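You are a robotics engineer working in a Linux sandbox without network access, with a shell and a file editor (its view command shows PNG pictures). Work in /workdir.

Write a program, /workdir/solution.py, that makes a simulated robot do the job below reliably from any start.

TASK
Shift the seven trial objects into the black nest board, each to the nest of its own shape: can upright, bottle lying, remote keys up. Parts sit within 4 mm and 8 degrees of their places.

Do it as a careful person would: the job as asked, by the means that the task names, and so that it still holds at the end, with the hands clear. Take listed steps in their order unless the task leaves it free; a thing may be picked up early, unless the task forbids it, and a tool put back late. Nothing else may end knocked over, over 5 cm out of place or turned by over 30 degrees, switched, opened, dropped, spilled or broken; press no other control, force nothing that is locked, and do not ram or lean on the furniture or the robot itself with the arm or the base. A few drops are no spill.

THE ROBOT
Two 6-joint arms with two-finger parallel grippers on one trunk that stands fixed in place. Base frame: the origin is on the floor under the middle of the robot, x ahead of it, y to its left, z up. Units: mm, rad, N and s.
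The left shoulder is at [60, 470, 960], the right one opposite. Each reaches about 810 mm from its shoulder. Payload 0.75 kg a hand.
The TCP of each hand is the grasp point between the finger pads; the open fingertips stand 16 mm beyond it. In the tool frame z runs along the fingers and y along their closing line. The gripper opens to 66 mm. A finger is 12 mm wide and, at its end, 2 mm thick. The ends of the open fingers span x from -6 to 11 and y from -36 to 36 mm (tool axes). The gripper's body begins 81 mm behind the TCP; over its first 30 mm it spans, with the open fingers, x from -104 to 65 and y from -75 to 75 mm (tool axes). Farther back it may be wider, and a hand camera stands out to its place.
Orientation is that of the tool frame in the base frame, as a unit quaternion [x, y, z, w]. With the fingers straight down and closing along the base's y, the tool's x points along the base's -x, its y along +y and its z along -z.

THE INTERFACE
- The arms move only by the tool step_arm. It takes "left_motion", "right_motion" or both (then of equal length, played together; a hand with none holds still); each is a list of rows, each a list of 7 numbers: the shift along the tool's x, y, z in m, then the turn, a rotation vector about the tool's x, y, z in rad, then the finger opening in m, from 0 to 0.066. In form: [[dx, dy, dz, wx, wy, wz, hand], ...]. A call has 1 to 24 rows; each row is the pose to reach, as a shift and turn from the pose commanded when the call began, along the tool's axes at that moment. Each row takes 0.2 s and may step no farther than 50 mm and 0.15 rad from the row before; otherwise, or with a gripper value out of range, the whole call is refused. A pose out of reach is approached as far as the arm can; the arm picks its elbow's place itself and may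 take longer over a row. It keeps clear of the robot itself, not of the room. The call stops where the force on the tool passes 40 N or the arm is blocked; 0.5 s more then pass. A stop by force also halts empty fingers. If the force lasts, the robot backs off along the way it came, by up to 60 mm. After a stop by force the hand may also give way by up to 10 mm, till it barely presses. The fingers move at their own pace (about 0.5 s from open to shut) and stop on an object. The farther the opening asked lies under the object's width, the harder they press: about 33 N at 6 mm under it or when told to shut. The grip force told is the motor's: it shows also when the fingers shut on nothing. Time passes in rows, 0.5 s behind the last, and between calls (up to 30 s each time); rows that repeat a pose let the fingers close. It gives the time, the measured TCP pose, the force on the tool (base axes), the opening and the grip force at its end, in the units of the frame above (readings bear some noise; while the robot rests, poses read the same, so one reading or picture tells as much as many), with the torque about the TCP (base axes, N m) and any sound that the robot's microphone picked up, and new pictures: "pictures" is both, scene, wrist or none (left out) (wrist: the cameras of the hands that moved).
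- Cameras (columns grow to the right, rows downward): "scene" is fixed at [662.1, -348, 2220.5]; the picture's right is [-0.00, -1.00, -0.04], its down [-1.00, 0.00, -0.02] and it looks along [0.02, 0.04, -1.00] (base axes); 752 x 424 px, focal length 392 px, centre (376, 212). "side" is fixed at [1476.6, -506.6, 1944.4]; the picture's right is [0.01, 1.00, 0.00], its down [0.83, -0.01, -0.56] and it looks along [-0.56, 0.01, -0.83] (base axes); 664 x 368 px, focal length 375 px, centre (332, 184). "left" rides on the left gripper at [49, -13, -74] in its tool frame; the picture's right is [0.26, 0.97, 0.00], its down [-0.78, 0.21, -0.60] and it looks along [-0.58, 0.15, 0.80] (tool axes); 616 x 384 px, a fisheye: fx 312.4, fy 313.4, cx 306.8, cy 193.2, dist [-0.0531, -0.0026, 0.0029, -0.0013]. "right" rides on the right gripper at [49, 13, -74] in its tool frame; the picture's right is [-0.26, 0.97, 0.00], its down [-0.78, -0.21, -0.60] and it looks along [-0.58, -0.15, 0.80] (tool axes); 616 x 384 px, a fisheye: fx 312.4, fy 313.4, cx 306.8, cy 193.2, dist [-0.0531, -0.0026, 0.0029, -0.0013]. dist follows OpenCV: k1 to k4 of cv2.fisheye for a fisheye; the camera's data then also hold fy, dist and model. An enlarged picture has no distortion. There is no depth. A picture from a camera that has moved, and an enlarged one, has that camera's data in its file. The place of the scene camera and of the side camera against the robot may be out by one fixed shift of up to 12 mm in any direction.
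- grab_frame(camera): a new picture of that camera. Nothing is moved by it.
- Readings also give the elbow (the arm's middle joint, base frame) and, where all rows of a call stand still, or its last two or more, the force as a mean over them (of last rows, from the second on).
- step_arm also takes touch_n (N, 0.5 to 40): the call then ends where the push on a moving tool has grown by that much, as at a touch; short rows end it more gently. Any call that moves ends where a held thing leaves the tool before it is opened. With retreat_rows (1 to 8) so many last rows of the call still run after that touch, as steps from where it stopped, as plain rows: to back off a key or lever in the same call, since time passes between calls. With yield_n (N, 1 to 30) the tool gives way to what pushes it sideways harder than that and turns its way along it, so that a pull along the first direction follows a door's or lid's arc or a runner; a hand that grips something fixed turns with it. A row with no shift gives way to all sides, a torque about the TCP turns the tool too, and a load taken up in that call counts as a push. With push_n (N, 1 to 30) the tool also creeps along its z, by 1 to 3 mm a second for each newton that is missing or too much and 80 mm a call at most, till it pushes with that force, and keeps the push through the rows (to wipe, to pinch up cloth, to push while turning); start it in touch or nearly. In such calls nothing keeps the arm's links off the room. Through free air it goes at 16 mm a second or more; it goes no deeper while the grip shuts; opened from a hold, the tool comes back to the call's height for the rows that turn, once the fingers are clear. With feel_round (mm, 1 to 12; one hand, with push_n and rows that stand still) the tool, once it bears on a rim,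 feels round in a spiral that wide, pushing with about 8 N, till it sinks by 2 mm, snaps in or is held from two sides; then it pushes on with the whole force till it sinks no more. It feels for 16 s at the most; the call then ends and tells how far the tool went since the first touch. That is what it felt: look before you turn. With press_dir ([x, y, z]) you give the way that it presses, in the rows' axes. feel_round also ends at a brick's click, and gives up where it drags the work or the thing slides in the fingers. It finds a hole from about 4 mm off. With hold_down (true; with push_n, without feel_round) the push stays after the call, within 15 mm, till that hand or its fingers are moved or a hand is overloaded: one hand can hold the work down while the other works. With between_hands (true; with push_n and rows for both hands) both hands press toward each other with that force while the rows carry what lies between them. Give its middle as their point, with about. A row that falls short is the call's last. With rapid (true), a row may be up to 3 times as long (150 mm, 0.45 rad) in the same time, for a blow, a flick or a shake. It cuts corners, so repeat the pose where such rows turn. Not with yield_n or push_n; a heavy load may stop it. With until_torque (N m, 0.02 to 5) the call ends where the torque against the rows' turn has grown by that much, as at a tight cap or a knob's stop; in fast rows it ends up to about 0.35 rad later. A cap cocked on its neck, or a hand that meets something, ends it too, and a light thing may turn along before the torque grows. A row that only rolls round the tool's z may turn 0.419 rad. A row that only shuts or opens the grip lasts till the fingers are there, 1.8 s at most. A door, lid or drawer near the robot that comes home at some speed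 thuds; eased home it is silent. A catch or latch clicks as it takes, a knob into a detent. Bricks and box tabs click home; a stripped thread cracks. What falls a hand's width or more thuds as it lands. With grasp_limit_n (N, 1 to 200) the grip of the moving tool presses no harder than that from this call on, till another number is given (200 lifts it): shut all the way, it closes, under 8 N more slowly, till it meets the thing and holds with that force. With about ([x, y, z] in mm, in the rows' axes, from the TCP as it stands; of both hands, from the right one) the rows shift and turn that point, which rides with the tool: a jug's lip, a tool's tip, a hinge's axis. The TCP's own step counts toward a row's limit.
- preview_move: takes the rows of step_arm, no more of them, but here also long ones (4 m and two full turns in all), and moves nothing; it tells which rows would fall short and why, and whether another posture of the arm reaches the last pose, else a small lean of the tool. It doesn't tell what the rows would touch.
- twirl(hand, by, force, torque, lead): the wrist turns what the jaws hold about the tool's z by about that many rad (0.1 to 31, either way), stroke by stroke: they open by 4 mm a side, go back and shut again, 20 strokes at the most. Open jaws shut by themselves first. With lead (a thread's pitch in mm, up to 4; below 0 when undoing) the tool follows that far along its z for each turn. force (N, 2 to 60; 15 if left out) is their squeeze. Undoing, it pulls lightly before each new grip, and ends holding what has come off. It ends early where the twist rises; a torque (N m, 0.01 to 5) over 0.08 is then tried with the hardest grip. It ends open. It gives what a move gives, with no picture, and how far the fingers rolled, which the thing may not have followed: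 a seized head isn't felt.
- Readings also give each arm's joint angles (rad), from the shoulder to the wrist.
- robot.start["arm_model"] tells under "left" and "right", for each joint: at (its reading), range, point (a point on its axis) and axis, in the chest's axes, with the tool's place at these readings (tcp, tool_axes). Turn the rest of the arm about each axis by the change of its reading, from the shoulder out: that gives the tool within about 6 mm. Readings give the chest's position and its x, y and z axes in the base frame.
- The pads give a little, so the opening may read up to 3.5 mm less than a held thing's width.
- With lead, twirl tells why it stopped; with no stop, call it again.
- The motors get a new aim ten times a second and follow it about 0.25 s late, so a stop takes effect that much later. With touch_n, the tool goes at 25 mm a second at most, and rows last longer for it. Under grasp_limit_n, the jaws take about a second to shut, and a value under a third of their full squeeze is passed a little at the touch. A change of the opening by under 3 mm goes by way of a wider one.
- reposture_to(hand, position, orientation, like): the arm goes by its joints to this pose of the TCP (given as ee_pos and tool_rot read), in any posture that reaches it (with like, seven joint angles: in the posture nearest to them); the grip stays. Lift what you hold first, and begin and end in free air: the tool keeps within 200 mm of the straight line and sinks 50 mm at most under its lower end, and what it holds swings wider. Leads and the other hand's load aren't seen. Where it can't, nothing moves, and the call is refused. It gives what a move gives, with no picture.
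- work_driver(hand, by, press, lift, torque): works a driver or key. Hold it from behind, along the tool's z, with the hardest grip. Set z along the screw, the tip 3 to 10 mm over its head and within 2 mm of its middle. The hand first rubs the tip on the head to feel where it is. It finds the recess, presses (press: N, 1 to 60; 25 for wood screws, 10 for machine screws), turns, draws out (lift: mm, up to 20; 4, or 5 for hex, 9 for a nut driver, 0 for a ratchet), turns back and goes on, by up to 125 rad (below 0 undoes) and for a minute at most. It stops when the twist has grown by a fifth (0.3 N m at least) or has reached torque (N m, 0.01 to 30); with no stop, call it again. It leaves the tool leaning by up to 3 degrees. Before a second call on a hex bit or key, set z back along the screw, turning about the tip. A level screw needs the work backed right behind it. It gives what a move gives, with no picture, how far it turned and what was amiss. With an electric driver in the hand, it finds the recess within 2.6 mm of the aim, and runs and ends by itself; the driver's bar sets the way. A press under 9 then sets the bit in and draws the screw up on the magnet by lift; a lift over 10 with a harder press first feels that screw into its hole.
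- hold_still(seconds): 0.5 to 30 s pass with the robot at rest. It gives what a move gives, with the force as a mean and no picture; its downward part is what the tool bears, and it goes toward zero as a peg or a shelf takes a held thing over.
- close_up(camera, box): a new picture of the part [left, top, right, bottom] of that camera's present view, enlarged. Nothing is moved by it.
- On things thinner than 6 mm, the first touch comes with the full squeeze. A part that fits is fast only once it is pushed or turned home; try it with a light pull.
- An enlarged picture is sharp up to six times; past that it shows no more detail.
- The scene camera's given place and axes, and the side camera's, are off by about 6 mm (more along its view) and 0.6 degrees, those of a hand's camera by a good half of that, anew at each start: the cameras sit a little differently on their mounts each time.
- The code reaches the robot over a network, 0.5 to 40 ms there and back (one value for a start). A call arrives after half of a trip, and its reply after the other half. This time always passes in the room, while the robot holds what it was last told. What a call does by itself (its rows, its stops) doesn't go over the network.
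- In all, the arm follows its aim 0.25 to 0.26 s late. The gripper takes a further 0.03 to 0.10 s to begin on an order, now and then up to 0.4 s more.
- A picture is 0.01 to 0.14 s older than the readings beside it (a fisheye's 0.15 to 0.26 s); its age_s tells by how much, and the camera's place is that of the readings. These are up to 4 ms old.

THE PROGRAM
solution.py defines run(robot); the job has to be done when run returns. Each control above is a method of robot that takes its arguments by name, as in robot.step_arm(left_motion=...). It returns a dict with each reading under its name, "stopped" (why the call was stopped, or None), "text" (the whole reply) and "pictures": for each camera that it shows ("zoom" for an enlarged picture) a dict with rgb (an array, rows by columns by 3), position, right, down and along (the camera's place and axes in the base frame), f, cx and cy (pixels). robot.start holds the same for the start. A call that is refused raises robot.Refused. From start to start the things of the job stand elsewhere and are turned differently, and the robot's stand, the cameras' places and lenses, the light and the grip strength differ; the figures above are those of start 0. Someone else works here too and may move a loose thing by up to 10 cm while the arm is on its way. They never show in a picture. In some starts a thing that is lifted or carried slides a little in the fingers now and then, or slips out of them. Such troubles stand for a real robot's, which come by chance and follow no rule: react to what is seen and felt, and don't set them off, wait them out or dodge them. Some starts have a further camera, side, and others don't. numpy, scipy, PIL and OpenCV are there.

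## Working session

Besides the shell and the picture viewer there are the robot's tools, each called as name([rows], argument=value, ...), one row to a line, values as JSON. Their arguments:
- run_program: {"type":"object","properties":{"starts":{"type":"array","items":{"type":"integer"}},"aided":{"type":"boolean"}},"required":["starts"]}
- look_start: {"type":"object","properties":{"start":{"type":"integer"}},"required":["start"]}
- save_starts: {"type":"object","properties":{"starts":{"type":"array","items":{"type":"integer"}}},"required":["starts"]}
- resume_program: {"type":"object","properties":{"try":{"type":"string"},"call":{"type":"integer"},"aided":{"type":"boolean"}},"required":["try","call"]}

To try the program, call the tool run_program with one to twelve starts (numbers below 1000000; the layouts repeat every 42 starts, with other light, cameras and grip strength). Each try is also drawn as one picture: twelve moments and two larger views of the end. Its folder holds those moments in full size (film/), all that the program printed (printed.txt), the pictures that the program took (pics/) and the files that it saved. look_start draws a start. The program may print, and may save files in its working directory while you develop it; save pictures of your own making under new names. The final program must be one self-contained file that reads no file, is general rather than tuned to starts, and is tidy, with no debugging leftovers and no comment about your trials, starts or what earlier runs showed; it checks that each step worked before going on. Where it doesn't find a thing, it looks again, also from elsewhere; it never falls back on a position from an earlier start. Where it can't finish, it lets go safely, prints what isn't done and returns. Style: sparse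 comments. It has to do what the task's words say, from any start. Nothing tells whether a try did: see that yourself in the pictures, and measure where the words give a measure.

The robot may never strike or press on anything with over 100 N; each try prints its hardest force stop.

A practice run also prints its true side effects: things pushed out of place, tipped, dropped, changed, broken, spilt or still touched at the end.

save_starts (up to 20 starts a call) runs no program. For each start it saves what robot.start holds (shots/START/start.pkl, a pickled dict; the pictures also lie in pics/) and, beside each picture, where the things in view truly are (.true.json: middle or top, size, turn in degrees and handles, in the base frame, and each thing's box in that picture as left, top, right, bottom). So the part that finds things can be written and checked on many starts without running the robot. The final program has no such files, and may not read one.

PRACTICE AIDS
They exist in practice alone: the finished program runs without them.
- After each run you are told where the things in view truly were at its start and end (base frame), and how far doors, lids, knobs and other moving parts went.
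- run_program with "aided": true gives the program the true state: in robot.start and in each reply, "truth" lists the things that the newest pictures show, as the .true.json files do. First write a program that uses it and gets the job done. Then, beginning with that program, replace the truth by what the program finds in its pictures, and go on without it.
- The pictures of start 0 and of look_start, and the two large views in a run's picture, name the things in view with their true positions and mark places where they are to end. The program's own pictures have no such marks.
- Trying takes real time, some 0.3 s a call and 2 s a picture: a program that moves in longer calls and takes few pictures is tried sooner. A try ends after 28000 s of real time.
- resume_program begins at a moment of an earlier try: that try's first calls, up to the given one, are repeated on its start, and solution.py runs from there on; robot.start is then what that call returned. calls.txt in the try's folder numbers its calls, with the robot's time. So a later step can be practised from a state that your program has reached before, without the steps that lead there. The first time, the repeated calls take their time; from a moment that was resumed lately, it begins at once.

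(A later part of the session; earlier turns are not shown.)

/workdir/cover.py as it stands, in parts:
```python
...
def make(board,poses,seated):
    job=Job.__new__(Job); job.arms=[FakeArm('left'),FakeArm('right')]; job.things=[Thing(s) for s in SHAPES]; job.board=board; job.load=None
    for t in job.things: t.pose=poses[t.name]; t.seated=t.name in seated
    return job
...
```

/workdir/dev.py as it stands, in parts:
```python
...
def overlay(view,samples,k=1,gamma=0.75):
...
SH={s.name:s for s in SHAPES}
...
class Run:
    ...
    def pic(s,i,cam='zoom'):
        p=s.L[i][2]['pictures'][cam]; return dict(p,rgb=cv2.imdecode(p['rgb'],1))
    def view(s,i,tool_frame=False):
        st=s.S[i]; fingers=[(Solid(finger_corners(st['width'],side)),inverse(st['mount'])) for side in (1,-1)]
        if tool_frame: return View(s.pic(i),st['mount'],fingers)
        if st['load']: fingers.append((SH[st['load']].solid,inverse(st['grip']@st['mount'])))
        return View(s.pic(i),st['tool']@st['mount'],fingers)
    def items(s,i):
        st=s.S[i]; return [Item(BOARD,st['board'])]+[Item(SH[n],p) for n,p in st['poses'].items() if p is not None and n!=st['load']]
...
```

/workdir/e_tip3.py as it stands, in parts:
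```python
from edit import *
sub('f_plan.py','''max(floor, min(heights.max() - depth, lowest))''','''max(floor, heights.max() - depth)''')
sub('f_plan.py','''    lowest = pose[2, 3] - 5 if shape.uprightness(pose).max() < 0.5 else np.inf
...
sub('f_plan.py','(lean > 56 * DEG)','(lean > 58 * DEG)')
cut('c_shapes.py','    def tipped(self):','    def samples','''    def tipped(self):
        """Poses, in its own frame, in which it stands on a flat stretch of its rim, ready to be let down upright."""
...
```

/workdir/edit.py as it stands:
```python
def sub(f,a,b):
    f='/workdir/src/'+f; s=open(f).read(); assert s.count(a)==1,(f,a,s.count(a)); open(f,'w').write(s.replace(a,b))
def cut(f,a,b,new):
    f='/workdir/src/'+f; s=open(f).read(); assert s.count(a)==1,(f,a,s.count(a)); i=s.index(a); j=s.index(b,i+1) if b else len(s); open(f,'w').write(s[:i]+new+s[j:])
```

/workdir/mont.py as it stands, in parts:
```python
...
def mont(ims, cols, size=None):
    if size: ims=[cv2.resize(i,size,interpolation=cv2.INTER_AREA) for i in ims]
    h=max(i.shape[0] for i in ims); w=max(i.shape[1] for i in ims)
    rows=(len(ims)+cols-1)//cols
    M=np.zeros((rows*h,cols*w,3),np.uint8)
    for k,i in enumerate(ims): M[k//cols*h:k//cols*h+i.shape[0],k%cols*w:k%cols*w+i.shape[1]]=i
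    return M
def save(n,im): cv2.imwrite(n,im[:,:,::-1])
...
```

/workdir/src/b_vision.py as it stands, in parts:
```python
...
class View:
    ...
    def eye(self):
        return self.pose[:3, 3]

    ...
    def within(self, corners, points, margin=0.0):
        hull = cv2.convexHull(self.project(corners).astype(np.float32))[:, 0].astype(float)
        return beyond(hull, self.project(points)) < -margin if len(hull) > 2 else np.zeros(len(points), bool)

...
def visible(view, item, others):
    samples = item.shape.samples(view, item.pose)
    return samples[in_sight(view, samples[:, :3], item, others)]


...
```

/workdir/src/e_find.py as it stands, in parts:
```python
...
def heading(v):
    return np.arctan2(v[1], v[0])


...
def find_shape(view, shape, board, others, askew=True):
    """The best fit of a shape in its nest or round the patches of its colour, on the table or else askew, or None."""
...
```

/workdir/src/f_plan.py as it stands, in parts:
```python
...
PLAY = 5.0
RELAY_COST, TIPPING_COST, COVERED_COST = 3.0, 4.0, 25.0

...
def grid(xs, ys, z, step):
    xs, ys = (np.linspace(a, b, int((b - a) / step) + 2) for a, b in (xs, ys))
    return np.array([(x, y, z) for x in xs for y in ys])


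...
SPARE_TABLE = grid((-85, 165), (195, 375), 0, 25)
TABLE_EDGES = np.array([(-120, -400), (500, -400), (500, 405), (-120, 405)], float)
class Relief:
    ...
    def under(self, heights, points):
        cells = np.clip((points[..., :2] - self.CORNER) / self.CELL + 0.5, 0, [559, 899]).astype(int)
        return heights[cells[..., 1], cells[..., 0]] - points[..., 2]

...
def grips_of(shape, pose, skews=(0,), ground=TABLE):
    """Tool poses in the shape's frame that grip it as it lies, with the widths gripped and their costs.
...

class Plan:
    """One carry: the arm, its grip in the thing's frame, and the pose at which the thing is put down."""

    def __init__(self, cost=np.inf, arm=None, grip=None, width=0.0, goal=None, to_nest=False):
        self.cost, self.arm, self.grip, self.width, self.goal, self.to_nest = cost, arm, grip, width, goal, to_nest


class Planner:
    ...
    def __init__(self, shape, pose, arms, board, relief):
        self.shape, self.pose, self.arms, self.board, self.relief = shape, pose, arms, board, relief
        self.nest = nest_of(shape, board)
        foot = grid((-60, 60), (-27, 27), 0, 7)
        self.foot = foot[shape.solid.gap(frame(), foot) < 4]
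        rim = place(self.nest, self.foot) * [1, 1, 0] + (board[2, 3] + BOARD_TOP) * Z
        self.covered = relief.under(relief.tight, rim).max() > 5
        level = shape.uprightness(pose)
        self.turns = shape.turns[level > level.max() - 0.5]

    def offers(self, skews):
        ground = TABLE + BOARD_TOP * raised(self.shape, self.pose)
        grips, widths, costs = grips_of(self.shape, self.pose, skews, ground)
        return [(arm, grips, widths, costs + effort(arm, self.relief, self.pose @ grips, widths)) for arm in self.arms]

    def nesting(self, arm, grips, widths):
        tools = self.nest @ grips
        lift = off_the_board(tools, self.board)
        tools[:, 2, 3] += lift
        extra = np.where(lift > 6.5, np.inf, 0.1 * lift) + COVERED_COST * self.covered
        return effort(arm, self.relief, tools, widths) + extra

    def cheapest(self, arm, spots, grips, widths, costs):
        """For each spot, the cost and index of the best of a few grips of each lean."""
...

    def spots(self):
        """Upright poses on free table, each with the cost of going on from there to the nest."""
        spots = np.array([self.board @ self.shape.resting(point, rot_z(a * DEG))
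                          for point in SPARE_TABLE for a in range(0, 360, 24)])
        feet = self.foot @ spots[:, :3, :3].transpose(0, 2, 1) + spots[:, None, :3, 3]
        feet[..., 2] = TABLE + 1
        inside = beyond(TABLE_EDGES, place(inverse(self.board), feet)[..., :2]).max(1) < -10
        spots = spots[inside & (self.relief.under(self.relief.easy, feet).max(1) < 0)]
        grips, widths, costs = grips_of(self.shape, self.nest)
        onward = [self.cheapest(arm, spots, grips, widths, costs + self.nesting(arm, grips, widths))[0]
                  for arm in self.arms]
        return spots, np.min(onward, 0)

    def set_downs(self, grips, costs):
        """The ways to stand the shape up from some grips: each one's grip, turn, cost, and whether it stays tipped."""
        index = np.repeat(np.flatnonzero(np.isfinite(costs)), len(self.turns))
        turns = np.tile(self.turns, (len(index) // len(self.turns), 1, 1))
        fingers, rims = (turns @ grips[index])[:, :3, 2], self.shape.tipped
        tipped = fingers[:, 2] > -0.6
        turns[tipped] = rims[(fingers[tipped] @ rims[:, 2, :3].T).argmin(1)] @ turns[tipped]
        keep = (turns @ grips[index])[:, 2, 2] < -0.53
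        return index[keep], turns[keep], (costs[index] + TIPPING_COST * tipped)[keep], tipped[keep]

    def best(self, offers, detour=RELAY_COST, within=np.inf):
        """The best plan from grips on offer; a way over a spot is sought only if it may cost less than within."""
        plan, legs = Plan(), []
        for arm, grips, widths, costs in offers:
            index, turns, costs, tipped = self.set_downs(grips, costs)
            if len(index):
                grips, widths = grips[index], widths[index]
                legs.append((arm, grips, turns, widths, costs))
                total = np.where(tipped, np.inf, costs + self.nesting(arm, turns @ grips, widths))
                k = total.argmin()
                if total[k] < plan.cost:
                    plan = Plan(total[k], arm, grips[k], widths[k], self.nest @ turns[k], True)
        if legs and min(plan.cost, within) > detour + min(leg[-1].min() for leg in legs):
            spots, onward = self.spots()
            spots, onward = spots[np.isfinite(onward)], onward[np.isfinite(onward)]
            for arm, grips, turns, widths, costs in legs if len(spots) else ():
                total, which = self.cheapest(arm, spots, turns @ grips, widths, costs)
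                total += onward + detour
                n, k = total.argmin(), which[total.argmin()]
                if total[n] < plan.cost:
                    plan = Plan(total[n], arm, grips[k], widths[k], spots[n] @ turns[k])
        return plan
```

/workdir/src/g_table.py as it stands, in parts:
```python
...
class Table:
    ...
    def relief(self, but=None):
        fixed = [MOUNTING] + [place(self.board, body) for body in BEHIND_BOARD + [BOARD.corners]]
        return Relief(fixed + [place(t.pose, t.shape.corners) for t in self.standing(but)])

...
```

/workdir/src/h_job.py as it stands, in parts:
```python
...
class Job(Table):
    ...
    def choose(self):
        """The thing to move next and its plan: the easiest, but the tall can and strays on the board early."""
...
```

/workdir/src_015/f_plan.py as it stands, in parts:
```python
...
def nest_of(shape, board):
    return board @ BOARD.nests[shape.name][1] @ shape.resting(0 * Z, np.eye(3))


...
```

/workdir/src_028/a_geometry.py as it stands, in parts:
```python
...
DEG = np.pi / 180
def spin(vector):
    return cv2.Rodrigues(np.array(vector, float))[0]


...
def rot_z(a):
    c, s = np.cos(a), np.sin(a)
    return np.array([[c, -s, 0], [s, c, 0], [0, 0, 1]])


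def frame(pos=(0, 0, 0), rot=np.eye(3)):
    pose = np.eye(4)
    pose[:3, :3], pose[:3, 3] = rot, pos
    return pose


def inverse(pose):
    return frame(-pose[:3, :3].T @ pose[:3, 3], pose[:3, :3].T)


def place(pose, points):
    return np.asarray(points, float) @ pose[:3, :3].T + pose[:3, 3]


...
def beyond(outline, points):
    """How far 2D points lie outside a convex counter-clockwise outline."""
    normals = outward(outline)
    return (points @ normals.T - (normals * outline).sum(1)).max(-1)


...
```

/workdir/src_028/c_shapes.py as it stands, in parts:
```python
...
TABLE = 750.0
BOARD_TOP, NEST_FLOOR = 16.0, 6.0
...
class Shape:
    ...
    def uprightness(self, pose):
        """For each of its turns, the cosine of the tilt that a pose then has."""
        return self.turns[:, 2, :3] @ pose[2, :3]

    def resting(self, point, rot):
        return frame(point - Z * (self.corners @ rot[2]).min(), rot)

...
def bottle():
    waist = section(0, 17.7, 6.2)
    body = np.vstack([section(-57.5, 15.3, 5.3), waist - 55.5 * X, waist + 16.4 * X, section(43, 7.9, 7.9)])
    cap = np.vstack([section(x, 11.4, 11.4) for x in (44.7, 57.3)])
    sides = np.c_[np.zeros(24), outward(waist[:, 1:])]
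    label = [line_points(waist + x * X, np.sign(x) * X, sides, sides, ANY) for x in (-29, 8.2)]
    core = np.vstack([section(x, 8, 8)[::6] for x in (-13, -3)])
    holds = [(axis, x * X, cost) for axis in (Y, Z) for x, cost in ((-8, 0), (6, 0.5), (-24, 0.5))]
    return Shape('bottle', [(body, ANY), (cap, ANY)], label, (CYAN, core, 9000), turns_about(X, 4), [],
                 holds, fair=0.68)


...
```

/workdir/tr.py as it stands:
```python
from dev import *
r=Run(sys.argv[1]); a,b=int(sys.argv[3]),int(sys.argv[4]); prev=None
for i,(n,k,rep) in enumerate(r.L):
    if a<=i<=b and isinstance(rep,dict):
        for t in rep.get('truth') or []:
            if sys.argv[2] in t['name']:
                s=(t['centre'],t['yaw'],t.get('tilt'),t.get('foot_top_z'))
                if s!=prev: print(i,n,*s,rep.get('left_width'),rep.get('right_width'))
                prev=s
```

View /workdir/v/a.png

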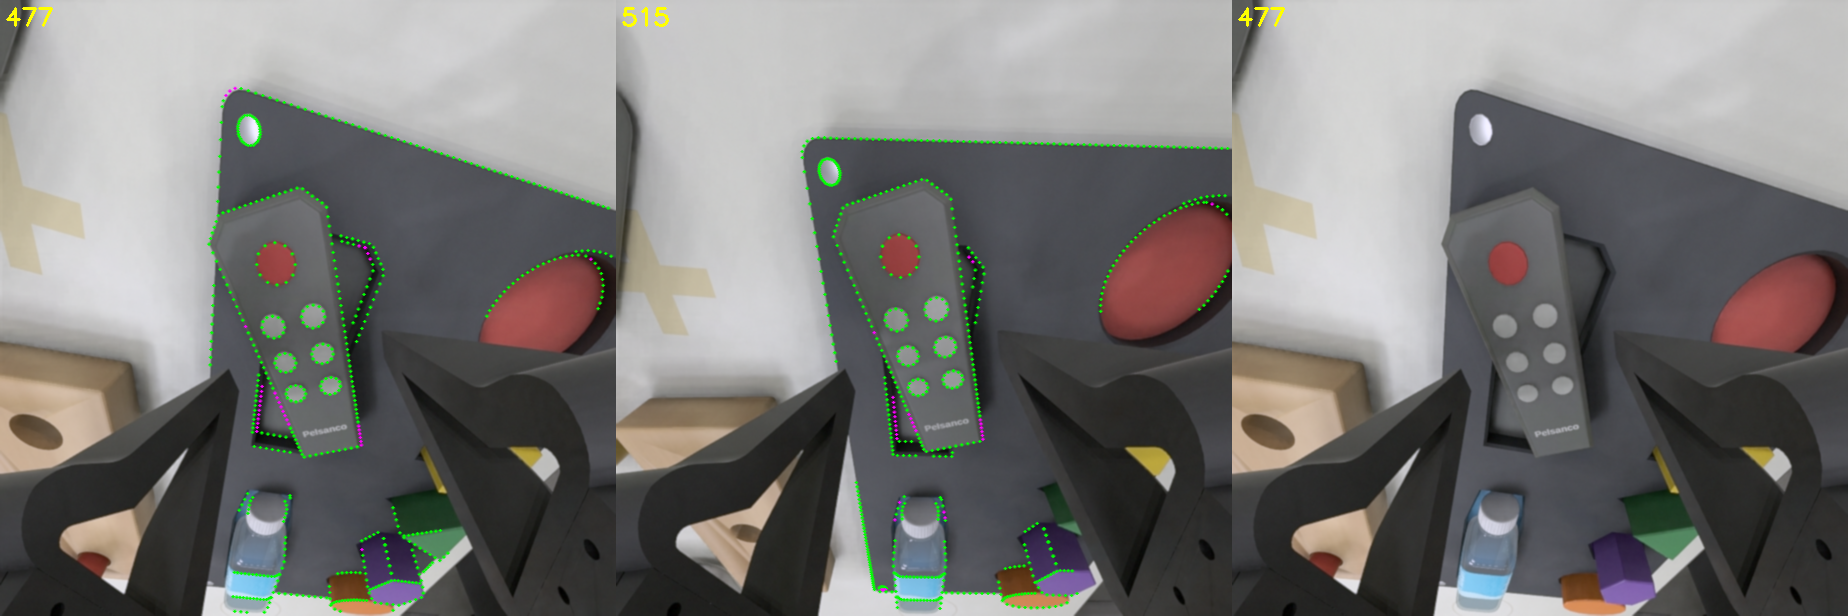

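```bash
cd /workdir && grep -E "PLAN|HELD|TROUBLE|SABOT" runs/031_start61/notes.txt | cut -c1-120 | tail -42; python3 - <<'E'
import glob,re,numpy as np,collections
big=collections.defaultdict(list); n=collections.Counter()
for d in sorted(glob.glob('runs/01[79]_*')+glob.glob('runs/02[7-9]*_*')+glob.glob('runs/03*_*')):
    for l in open(d+'/notes.txt'):
        m=re.match(r'\s*(\d+) (HELD|held) (\S+).* \[(.*)\]',l)
        if m:
            v=np.array(m[4].split(),float)
            if m[2]=='HELD': n[m[3]]+=1
            if v[2]>3: big[d[5:]].append('%s%s:%.0f'%(m[3][:3],m[2][0],v[2]))
print(n); print(dict(big))
E
```

```text
 68 SABOTAGE six-sided prism [-44.   69.1  85.7]
 71 TROUBLE dropped on purpose
 99 PLAN cube right 0.16 True [-6.   0.2]
110 HELD cube 61 0.97 [-0.7 -0.2  0.1  0.6 -0.4  0.1] 32.80
115 SABOTAGE cube [-47.7 -56.3  84.2]
118 TROUBLE dropped on purpose
148 PLAN cube right 0.89 True [ 11.6 -13.8]
158 HELD cube 63 0.95 [ 1.  -2.  -2.2 -1.8  1.2 -1.3] 33.00
171 PLAN six-sided prism right 10.60 True [42.  -1.6]
182 HELD six-sided prism 80 0.96 [ 0.8 -0.3  0.2 -0.2  0.8 -0. ] 38.60
196 PLAN three-sided prism right 0.03 True [-0.   0.1]
201 TROUBLE the three-sided prism is not where it was
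227 PLAN three-sided prism right 0.07 True [-0.  0.]
238 HELD three-sided prism 60 0.93 [-0.5 -0.2 -0.3 -0.3 -1.2  0.1] 33.90
243 SABOTAGE three-sided prism [-49.4   7.6  88.9]
246 TROUBLE dropped on purpose
274 PLAN bottle left 3.05 False [-0.  -0.3]
285 HELD bottle 138 0.85 [-0.7 -0.1  0.1  0.1 -0.5  0.2] 34.80
296 PLAN bottle right 0.03 True [0. 0.]
309 HELD bottle 194 0.66 [ 0.1  0.1  0.3  0.1  0.1 -0.1] 35.00
322 PLAN oval block right 3.32 True [-11.9  -5.9]
332 HELD oval block 61 0.98 [-1.2 -0.4  0.   3.3 -0.6 -0.1] 26.90
347 PLAN three-sided prism right 10.71 False [-0. -0.]
357 HELD three-sided prism 37 1.00 [-0.8 -0.1  0.2 -0.4  0.4  0.4] 34.60
370 PLAN three-sided prism right 0.26 True [6. 0.]
381 HELD three-sided prism 63 1.00 [-0.5 -0.  -0.9 -0.3 -1.   0.2] 34.20
395 PLAN remote left 4.31 False [12.  -0.3]
409 HELD remote 183 1.00 [ 1.3  0.1 -0.1 -0.1 -0.1  0.1] 31.60
422 PLAN remote right 0.55 True [ 0. -0.]
435 HELD remote 180 1.00 [-0.1 -0.2  0.4 -0.1 -0.2  0.4] 31.50
440 SABOTAGE remote [ 45.7 -84.   61.5]
443 TROUBLE dropped on purpose
471 PLAN remote right 0.74 True [0. 0.]
481 TROUBLE stopped in row 9 (right hand): the held thing left the tool; the commanded pose is now the measured one
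509 PLAN remote right 0.68 True [-0. -0.]
519 TROUBLE stopped in row 10 (right hand): the held thing left the tool; the commanded pose is now the measured one
549 PLAN remote right 1.32 True [ 6. -0.]
558 TROUBLE stopped in row 8 (right hand): the held thing left the tool; the commanded pose is now the measured one
586 PLAN remote right 0.71 True [ 6. -0.]
595 TROUBLE stopped in row 9 (right hand): the held thing left the tool; the commanded pose is now the measured one
623 PLAN remote right 1.04 True [6. 0.]
634 HELD remote 143 0.90 [ 0.9  0.1 -0.8 -0.3  0.7  0.3] 31.60
Counter({'remote': 123, 'bottle': 86, 'oval': 77, 'three-sided': 76, 'can': 75, 'six-sided': 67, 'cube': 67})
{'017_start43': ['botH:9', 'both:4', 'botH:6', 'cubh:3'], '017_start62': ['both:4', 'remh:5', 'remH:5'], '017_start64': ['canh:13', 'thrh:4', 'remh:14', 'remH:11'], '017_start71': ['both:4'], '017_start74': ['canh:12', 'canh:10', 'canH:7', 'canH:9'], '019_start101': ['cubh:6'], '019_start102': ['cubH:4', 'cubh:7', 'both:4'], '019_start103': ['thrh:4', 'cubh:3'], '019_start96': ['canh:6', 'cubh:3'], '019_start99': ['sixH:3'], '027_start111': ['botH:11'], '028_start65': ['both:3'], '028_start68': ['canh:3', 'sixH:9'], '028_start70': ['canH:16', 'cubh:4'], '029_start70': ['cubh:4'], '030_start72': ['cubh:13'], '030_start81': ['cubh:4', 'remh:8', 'canH:4'], '031_start56': ['sixh:3'], '031_start59': ['canh:4', 'sixH:10']}
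```

```bash
cd /workdir && grep -E "PLAN|HELD|TROUBLE|SABOT|found three|missing|width|grasp|MISS" runs/031_start60/notes.txt | cut -c1-130 | awk '$1<330' | tail -48; python3 tr.py 031_start60 three 0 660 | tail -22
```

```text
 88 missing []
 88 PLAN cube right 0.25 True [-6.  -0.2]
 95 grasp [ 0.2 -1.4 -0.4 -0.1  0.2 -0.2]
 96 width 32.90 34.00
 98 HELD cube 62 1.00 [-0.  -0.1  0.3  0.3 -0.6  0.9] 32.90
103 SABOTAGE cube [-48.2 -67.4  79.5]
106 TROUBLE dropped on purpose
112 missing []
112 PLAN cube right 1.75 True [16.8 20.4]
119 grasp [-1.1  0.5 -0.9 -0.1  0.3 -0.2]
120 width 33.00 34.00
122 HELD cube 49 1.00 [ 0.7  3.9  1.4  0.9  1.  -0.5] 33.00
137 PLAN three-sided prism right 0.63 True [-12.  -0.]
144 grasp [ 0.7 -1.8 -0.7 -0.1  0.3 -0.2]
145 width 33.90 35.32
147 HELD three-sided prism 64 0.95 [-0.4 -0.2  0.6  0.4 -0.3 -0.2] 33.90
152 SABOTAGE three-sided prism [-49.    9.4  86.5]
155 TROUBLE dropped on purpose
178 found three-sided prism 1.00 0.00 [-40.5   4.8  34.1] [-0.4 -0.1  0.9] 6.00
178 missing []
178 PLAN three-sided prism right 0.42 True [11.9  7.6]
181 TROUBLE the three-sided prism is not where it was
204 found three-sided prism 1.00 0.00 [-41.2   3.6  33.4] [-0.4 -0.1  0.9] 6.00
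204 missing []
204 PLAN three-sided prism right 0.53 True [12.   4.9]
207 TROUBLE the three-sided prism is not where it was
233 found three-sided prism 1.00 0.00 [-41.3   4.1  33.4] [-0.4 -0.1  0.9] 6.00
233 missing []
233 PLAN three-sided prism right 1.07 True [29.9  5.3]
236 found three-sided prism 0.92 0.21 [-48.4   5.6  22.3] [-0.  0.  1.] 6.00
236 PLAN six-sided prism right 10.42 False [ 6. -0.]
243 grasp [ 0.7  0.6  0.8  0.1 -0.4  0.6]
244 width 40.80 42.00
246 HELD six-sided prism 57 0.95 [-0.4 -0.2 -0.5  0.1 -2.4 -0.5] 40.80
259 PLAN six-sided prism right 0.31 True [0. 0.]
267 grasp [-0.5  0.7 -1.1  0.  -0.1  0.2]
268 width 33.40 34.64
270 HELD six-sided prism 76 1.00 [-0.6 -0.2  0.4 -0.4 -0.6  0.1] 33.40
284 PLAN bottle left 3.07 False [-0. -0.]
294 grasp [ 0.1  0.5 -0.1 -0.1  0.4  0.4]
295 width 35.10 35.29
297 HELD bottle 133 0.92 [ 0.8 -0.1  1.1  0.7  0.4  0.2] 35.10
308 PLAN bottle right 0.04 True [ 0. -0.]
318 grasp [-0.4  0.4 -0.1  0.1  0.   0.1]
319 width 35.00 35.29
321 HELD bottle 185 0.71 [-0.6  0.1  0.3 -0.7  0.1 -0.1] 35.00
325 SABOTAGE bottle [33.3 76.1 75.9]
328 TROUBLE dropped on purpose
0 start [448.0, 18.0, 768.0] -78.0 0 [750.0, 786.0] 65.9 66.3
145 step_arm [449.0, 17.0, 768.0] -78.0 0 [750.0, 786.0] 65.9 33.9
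146 step_arm [448.0, 15.0, 788.0] -77.0 1 [769.0, 806.0] 65.9 33.9
148 step_arm [448.0, 14.0, 825.0] -78.0 1 [807.0, 844.0] 65.9 33.9
149 step_arm [390.0, -266.0, 832.0] -90.0 0 [814.0, 850.0] 65.9 33.9
150 step_arm [387.0, -267.0, 813.0] -90.0 1 [794.0, 831.0] 65.9 33.9
151 step_arm [387.0, -266.0, 840.0] -90.0 0 [822.0, 858.0] 65.9 33.9
152 step_arm [389.0, -260.0, 838.0] -90.0 0 [820.0, 856.0] 65.9 33.9
153 step_arm [271.0, -318.0, 47.0] 85.0 83 [26.0, 69.0] 65.9 48.0
154 step_arm [668.0, -261.0, 9.0] 116.0 90 [-18.0, 35.0] 65.9 48.0
```

```bash
cd /workdir && sed -n '172,182p;232,237p' runs/031_start60/calls.txt | tr '\n' ';'; cat > t14.py <<'E'
from dev import *
r=Run('031_start60'); s=SH['three-sided prism']; ims=[]
for i in (178,204,233,236):
    print(i,r.L[i][1],i in r.S)
    if i not in r.S:
        ims.append(cv2.resize(r.pic(i)['rgb'],(616,616))); continue
    v=r.view(i); its=r.items(i); st=r.S[i]; others=[m for m in its if m.shape is not s]
    m=find_shape(v,s,st['board'],others)
    print(m and (m.merit,m.seen,place(inverse(st['board']),m.pose[:3,3])))
    ims.append(overlay(v,visible(v,m,others) if m else []))
save('v/a.png',mont(ims,2))
E
python3 t14.py
```

```text
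172 356.3 s close_up;173 358.8 s reposture_to;174 361.9 s step_arm;175 361.9 s close_up;176 364.1 s reposture_to;177 364.2 s close_up;178 364.4 s close_up;179 371.6 s step_arm;180 372.9 s step_arm;181 372.9 s close_up;182 377.9 s step_arm;232 486.2 s reposture_to;233 486.2 s close_up;234 493.2 s step_arm;235 494.3 s step_arm;236 494.3 s close_up;237 511.5 s step_arm;178 {'camera': 'scene', 'box': [393, 142, 564, 295]} False
204 {'camera': 'scene', 'box': [393, 142, 564, 295]} False
233 {'camera': 'scene', 'box': [485, 198, 653, 373]} False
236 {'camera': 'right', 'box': [100, 0, 516, 260]} True
(np.float64(0.9166666666666666), 36, array([-48.36,   5.64,  22.26]))
```

View /workdir/v/a.png

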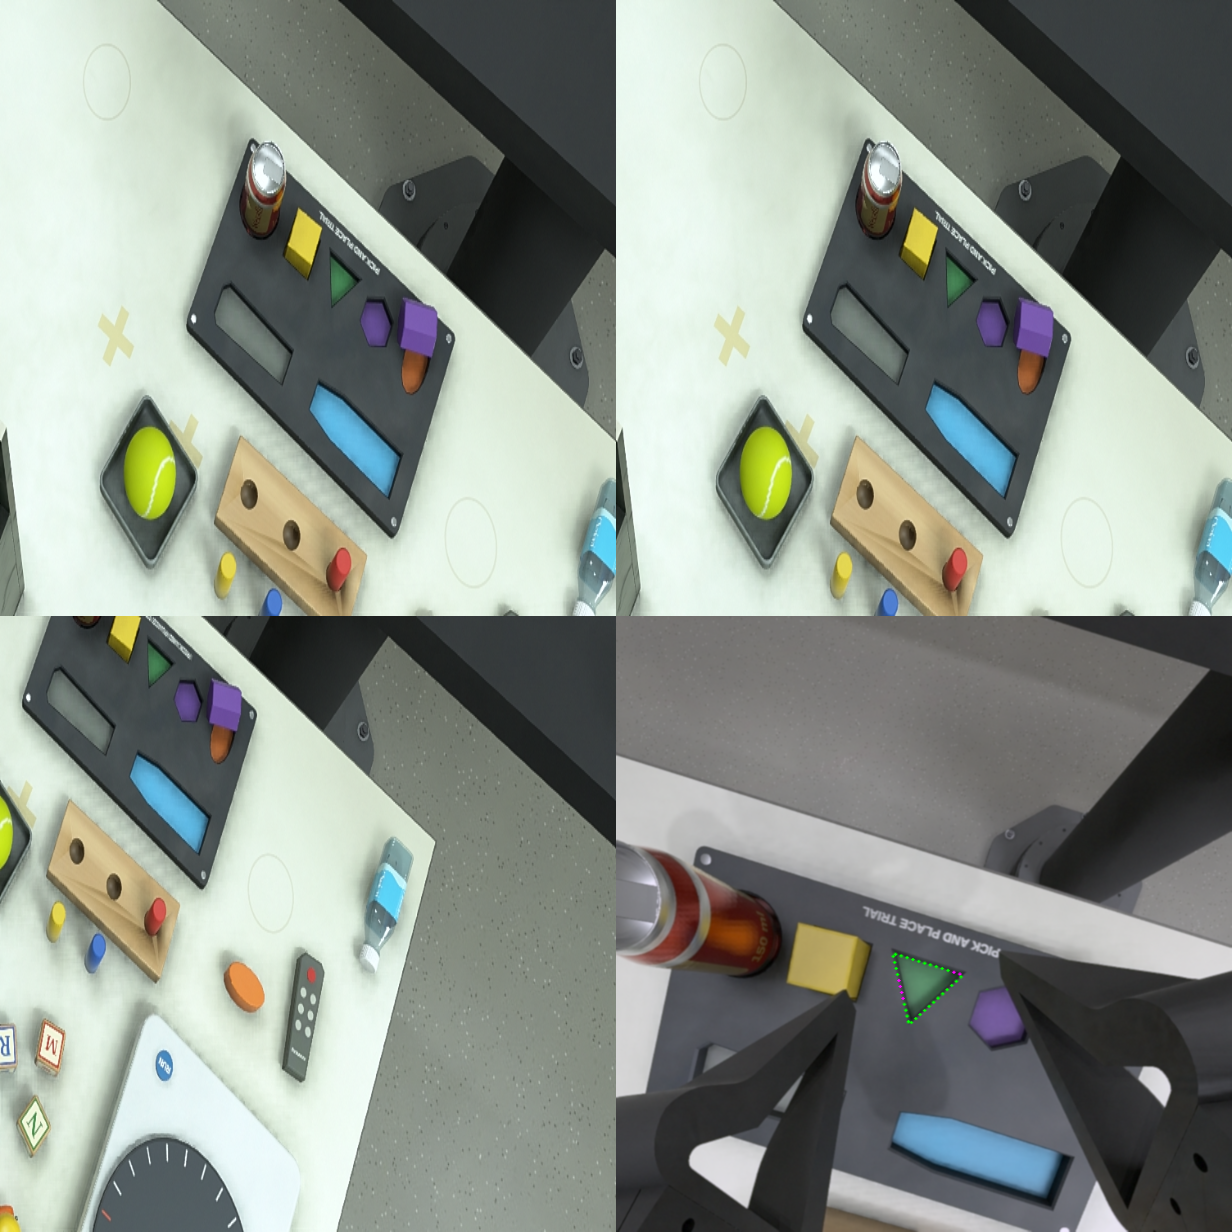

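```bash
cd /workdir && python3 - <<'E'
from edit import *
sub('f_plan.py','RELAY_COST, TIPPING_COST, COVERED_COST = 3.0, 4.0, 25.0','RELAY_COST, TIPPING_COST, ASIDE_COST, COVERED_COST = 3.0, 4.0, 14.0, 35.0')
sub('f_plan.py','''class Plan:
''','''def footprint(shape, rot):
    """Points over the ground that a shape covers in an attitude, and a little round it."""
    points = grid((-63, 63), (-63, 63), 0, 7)
    outline = cv2.convexHull(np.float32(shape.corners @ rot[:2].T))[:, 0]
    return points[beyond(outline, points[:, :2]) < 4]


class Plan:
''')
cut('f_plan.py','''        foot = grid((-60, 60), (-27, 27), 0, 7)
''','''    def offers(''','''        rim = footprint(shape, self.nest[:3, :3]) + np.r_[self.nest[:2, 3], TABLE + BOARD_TOP]
        self.covered = relief.under(relief.tight, rim).max() > 5
        level = shape.uprightness(pose)
        self.turns, self.upright = shape.turns[level > level.max() - 0.5], level.max() > 0.9

''')
cut('f_plan.py','''    def spots(self):''','''    def set_downs(''','''    def spots(self, rot):
        """Poses on free table in which the shape rests in an attitude, turned any way about the vertical."""
        turns = np.array([self.board @ frame(point, rot_z(a * DEG)) for point in SPARE_TABLE for a in range(0, 360, 24)])
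        feet = footprint(self.shape, rot) @ turns[:, :3, :3].transpose(0, 2, 1) + turns[:, None, :3, 3]
        feet[..., 2] = TABLE + 1
        inside = beyond(TABLE_EDGES, place(inverse(self.board), feet)[..., :2]).max(1) < -10
        return turns[inside & (self.relief.under(self.relief.easy, feet).max(1) < 0)] @ self.shape.resting(0 * Z, rot)

''')
cut('f_plan.py','''    def best(self''',None,'''    def by_way_of(self, spots, onward, legs):
        """The best plan that ends on one of some spots, given the cost of going on from each."""
        plan, spots, onward = Plan(), spots[np.isfinite(onward)], onward[np.isfinite(onward)]
        for arm, grips, turns, widths, costs in legs if len(spots) else ():
            total, which = self.cheapest(arm, spots, turns @ grips, widths, costs)
            n = (total + onward).argmin()
            if total[n] + onward[n] < plan.cost:
                plan = Plan(total[n] + onward[n], arm, grips[which[n]], widths[which[n]], spots[n] @ turns[which[n]])
        return plan

    def relay(self, legs, detour):
        """Stands the shape up where a hand can take it on to its nest."""
        spots = self.spots(np.eye(3))
        grips, widths, costs = grips_of(self.shape, self.nest)
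        onward = [self.cheapest(arm, spots, grips, widths, costs + self.nesting(arm, grips, widths))[0]
                  for arm in self.arms]
        return self.by_way_of(spots, detour + np.min(onward, 0), legs)

    def aside(self, offers):
        """Lays the shape down as it lies, where there is room to stand it up."""
        spots = self.spots(self.pose[:3, :3])
        grips, widths, costs = grips_of(self.shape, self.pose)
        index, _, costs, _ = self.set_downs(grips, costs)
        onward = [self.cheapest(arm, spots, grips[index], widths[index], costs)[0] for arm in self.arms]
        legs = [(arm, grips, np.tile(frame(), (len(grips), 1, 1)), *rest) for arm, grips, *rest in offers]
        return self.by_way_of(spots, ASIDE_COST + np.min(onward, 0).clip(max=12), legs)

    def best(self, offers, detour=RELAY_COST, within=np.inf):
        """The best plan from grips on offer; a way over a spot is sought only if it may cost less than within."""
        plans, legs = [Plan()], []
        for arm, grips, widths, costs in offers:
            index, turns, costs, tipped = self.set_downs(grips, costs)
            if len(index):
                grips, widths = grips[index], widths[index]
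                legs.append((arm, grips, turns, widths, costs))
                total = np.where(tipped, np.inf, costs + self.nesting(arm, turns @ grips, widths))
                k = total.argmin()
                plans.append(Plan(total[k], arm, grips[k], widths[k], self.nest @ turns[k], True))
        if legs and min(within, *(plan.cost for plan in plans)) > detour + min(leg[-1].min() for leg in legs):
            plans.append(self.relay(legs, detour))
        if not self.upright and min(within, *(plan.cost for plan in plans)) > ASIDE_COST:
            plans.append(self.aside(offers))
        return min(plans, key=lambda plan: plan.cost)
''')
sub('c_shapes.py','''    holds = [(axis, x * X, cost) for axis in (Y, Z) for x, cost in ((-8, 0), (6, 0.5), (-24, 0.5))]
''','''    holds = [(spin(a * DEG * X) @ Y, x * X, cost) for a in (0, 45, 90, 135) for x, cost in ((-8, 0), (6, 0.5), (-24, 0.5))]
''')
E
cat > t15.py <<'E'
from cover import *
for run,name in (('031_start53','can'),('031_start53','bottle'),('031_start59','bottle'),('031_start56','bottle'),('030_start83','remote')):
    r=Run(run); i=max(i for i in r.S if r.S[i]['poses'][name] is not None); st=r.S[i]
    P={n:(p if p is not None else nest_of(SH[n],st['board'])) for n,p in st['poses'].items()}
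    job=make(st['board'],P,set(SH)-{name}); out=[]
    for _ in range(4):
        t0=time.time(); th,plan=job.choose()
        if th is None: break
        tool=th.pose@plan.grip
        print(run,name,'%.1f'%plan.cost,plan.arm.name,plan.to_nest,place(inverse(job.board),plan.goal[:3,3]),'lean',np.arcsin(tool[2,:2])/DEG,np.arcsin((plan.goal@plan.grip)[2,:2])/DEG,'w %.1f'%plan.width,'%.1fs'%(time.time()-t0))
        th.seated=plan.to_nest; up=th.shape.uprightness(plan.goal).max()
        th.pose=plan.goal if up>0.99 or up<0.3 else th.shape.resting(plan.goal[:3,3]*[1,1,0]+TABLE*Z,rot_z(heading(plan.goal[:3,0])))
E
python3 t15.py
```

```text
031_start53 can 16.2 right False [ 28.64 217.5   26.66] lean [17.95  4.04] [17.95  4.04] w 49.1 9.8s
031_start53 can 7.5 left False [-39.55 195.    44.  ] lean [-35.9    4.04] [50.8   0.01] w 49.2 8.3s
031_start53 can 0.0 right True [ -44. -116.   50.] lean [0.   0.01] [0.   0.01] w 49.2 1.3s
031_start53 bottle 5.9 right True [50.   75.   23.65] lean [ 5.9  10.61] [  4.76 -32.99] w 35.4 9.9s
031_start59 bottle 5.9 right True [50.   75.   23.65] lean [ 5.88 11.6 ] [  4.73 -33.  ] w 35.6 7.5s
031_start56 bottle 5.9 right True [50.   75.   23.65] lean [ 5.87 11.8 ] [  4.29 -33.01] w 35.0 7.0s
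030_start83 remote 0.5 right True [ 50.  -75.   15.5] lean [-6.    0.13] [ 1.26 -0.01] w 32.8 0.1s
```

```bash
cd /workdir; ls; wc -l src/*; cat build.py
```

```text
arm_err.py
arm_err2.py
arm_obs.pkl
astray.pkl
ba2.py
ba_board.py
ba_finger.py
ba_obj.py
ba_obj2.py
ba_objs.pkl
ba_views.pkl
board_params.pkl
build.py
can_far.py
can_lid.py
can_prof.py
can_ring.py
can_top.py
can_try.py
can_v.py
check.py
collect1.py
cover.py
cover2.py
cover3.py
crop.py
dev.py
devlog.py
e1.py
e2.py
e_tip.py
e_tip2.py
e_tip3.py
edit.py
ev.py
held.pkl
jl.py
kin.py
lag1.py
lag2.py
layouts.pkl
mkastray.py
mkheld.py
mkset.py
mont.py
mounts.pkl
mountset.pkl
mshow.py
n.sh
pics
plan_all.txt
plan_b.txt
r_held.py
r_states.py
rect.py
rel.py
replay.py
runs
set.pkl
shots
show.py
show_obj.py
side_obj.py
sits.pkl
solution.py
src
src_015
src_017
src_018
src_027
src_028
start0
survey.py
t1.py
t10.py
t11.py
t12.py
t13.py
t14.py
t15.py
t2.py
t3.py
t4.py
t5.py
t6.py
t7.py
t8.py
t9.py
t_astray.py
t_find.py
t_held.py
t_plan.py
t_sits.py
t_slips.py
tr.py
tune_obj.py
v
x_drop.py
x_drop3.py
x_drop4.py
x_prec.py
x_rel.py
x_tiptest.py
x_topple.py
  133 src/a_geometry.py
  196 src/b_vision.py
  216 src/c_shapes.py
  238 src/d_arm.py
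  223 src/e_find.py
  223 src/f_plan.py
  239 src/g_table.py
  265 src/h_job.py
 1733 total
import sys, glob, re
files=sorted(glob.glob('/workdir/src/[a-z]_*.py'))
extra=[a for a in sys.argv[1:] if a.endswith('.py')]
parts=[re.sub(r'^from [a-z]_\w+ import \*\n','',open(f).read(),flags=re.M).rstrip('\n') for f in files+extra]
s='\n\n\n'.join(parts)+'\n'
if 'clean' in sys.argv: s=re.sub(r'^ *note\(.*\n','',s,flags=re.M)
else: s+='\n\n'+open('/workdir/devlog.py').read()
open('/workdir/solution.py','w').write(s); compile(s,'solution.py','exec'); print(len(s.splitlines()),'lines')
```

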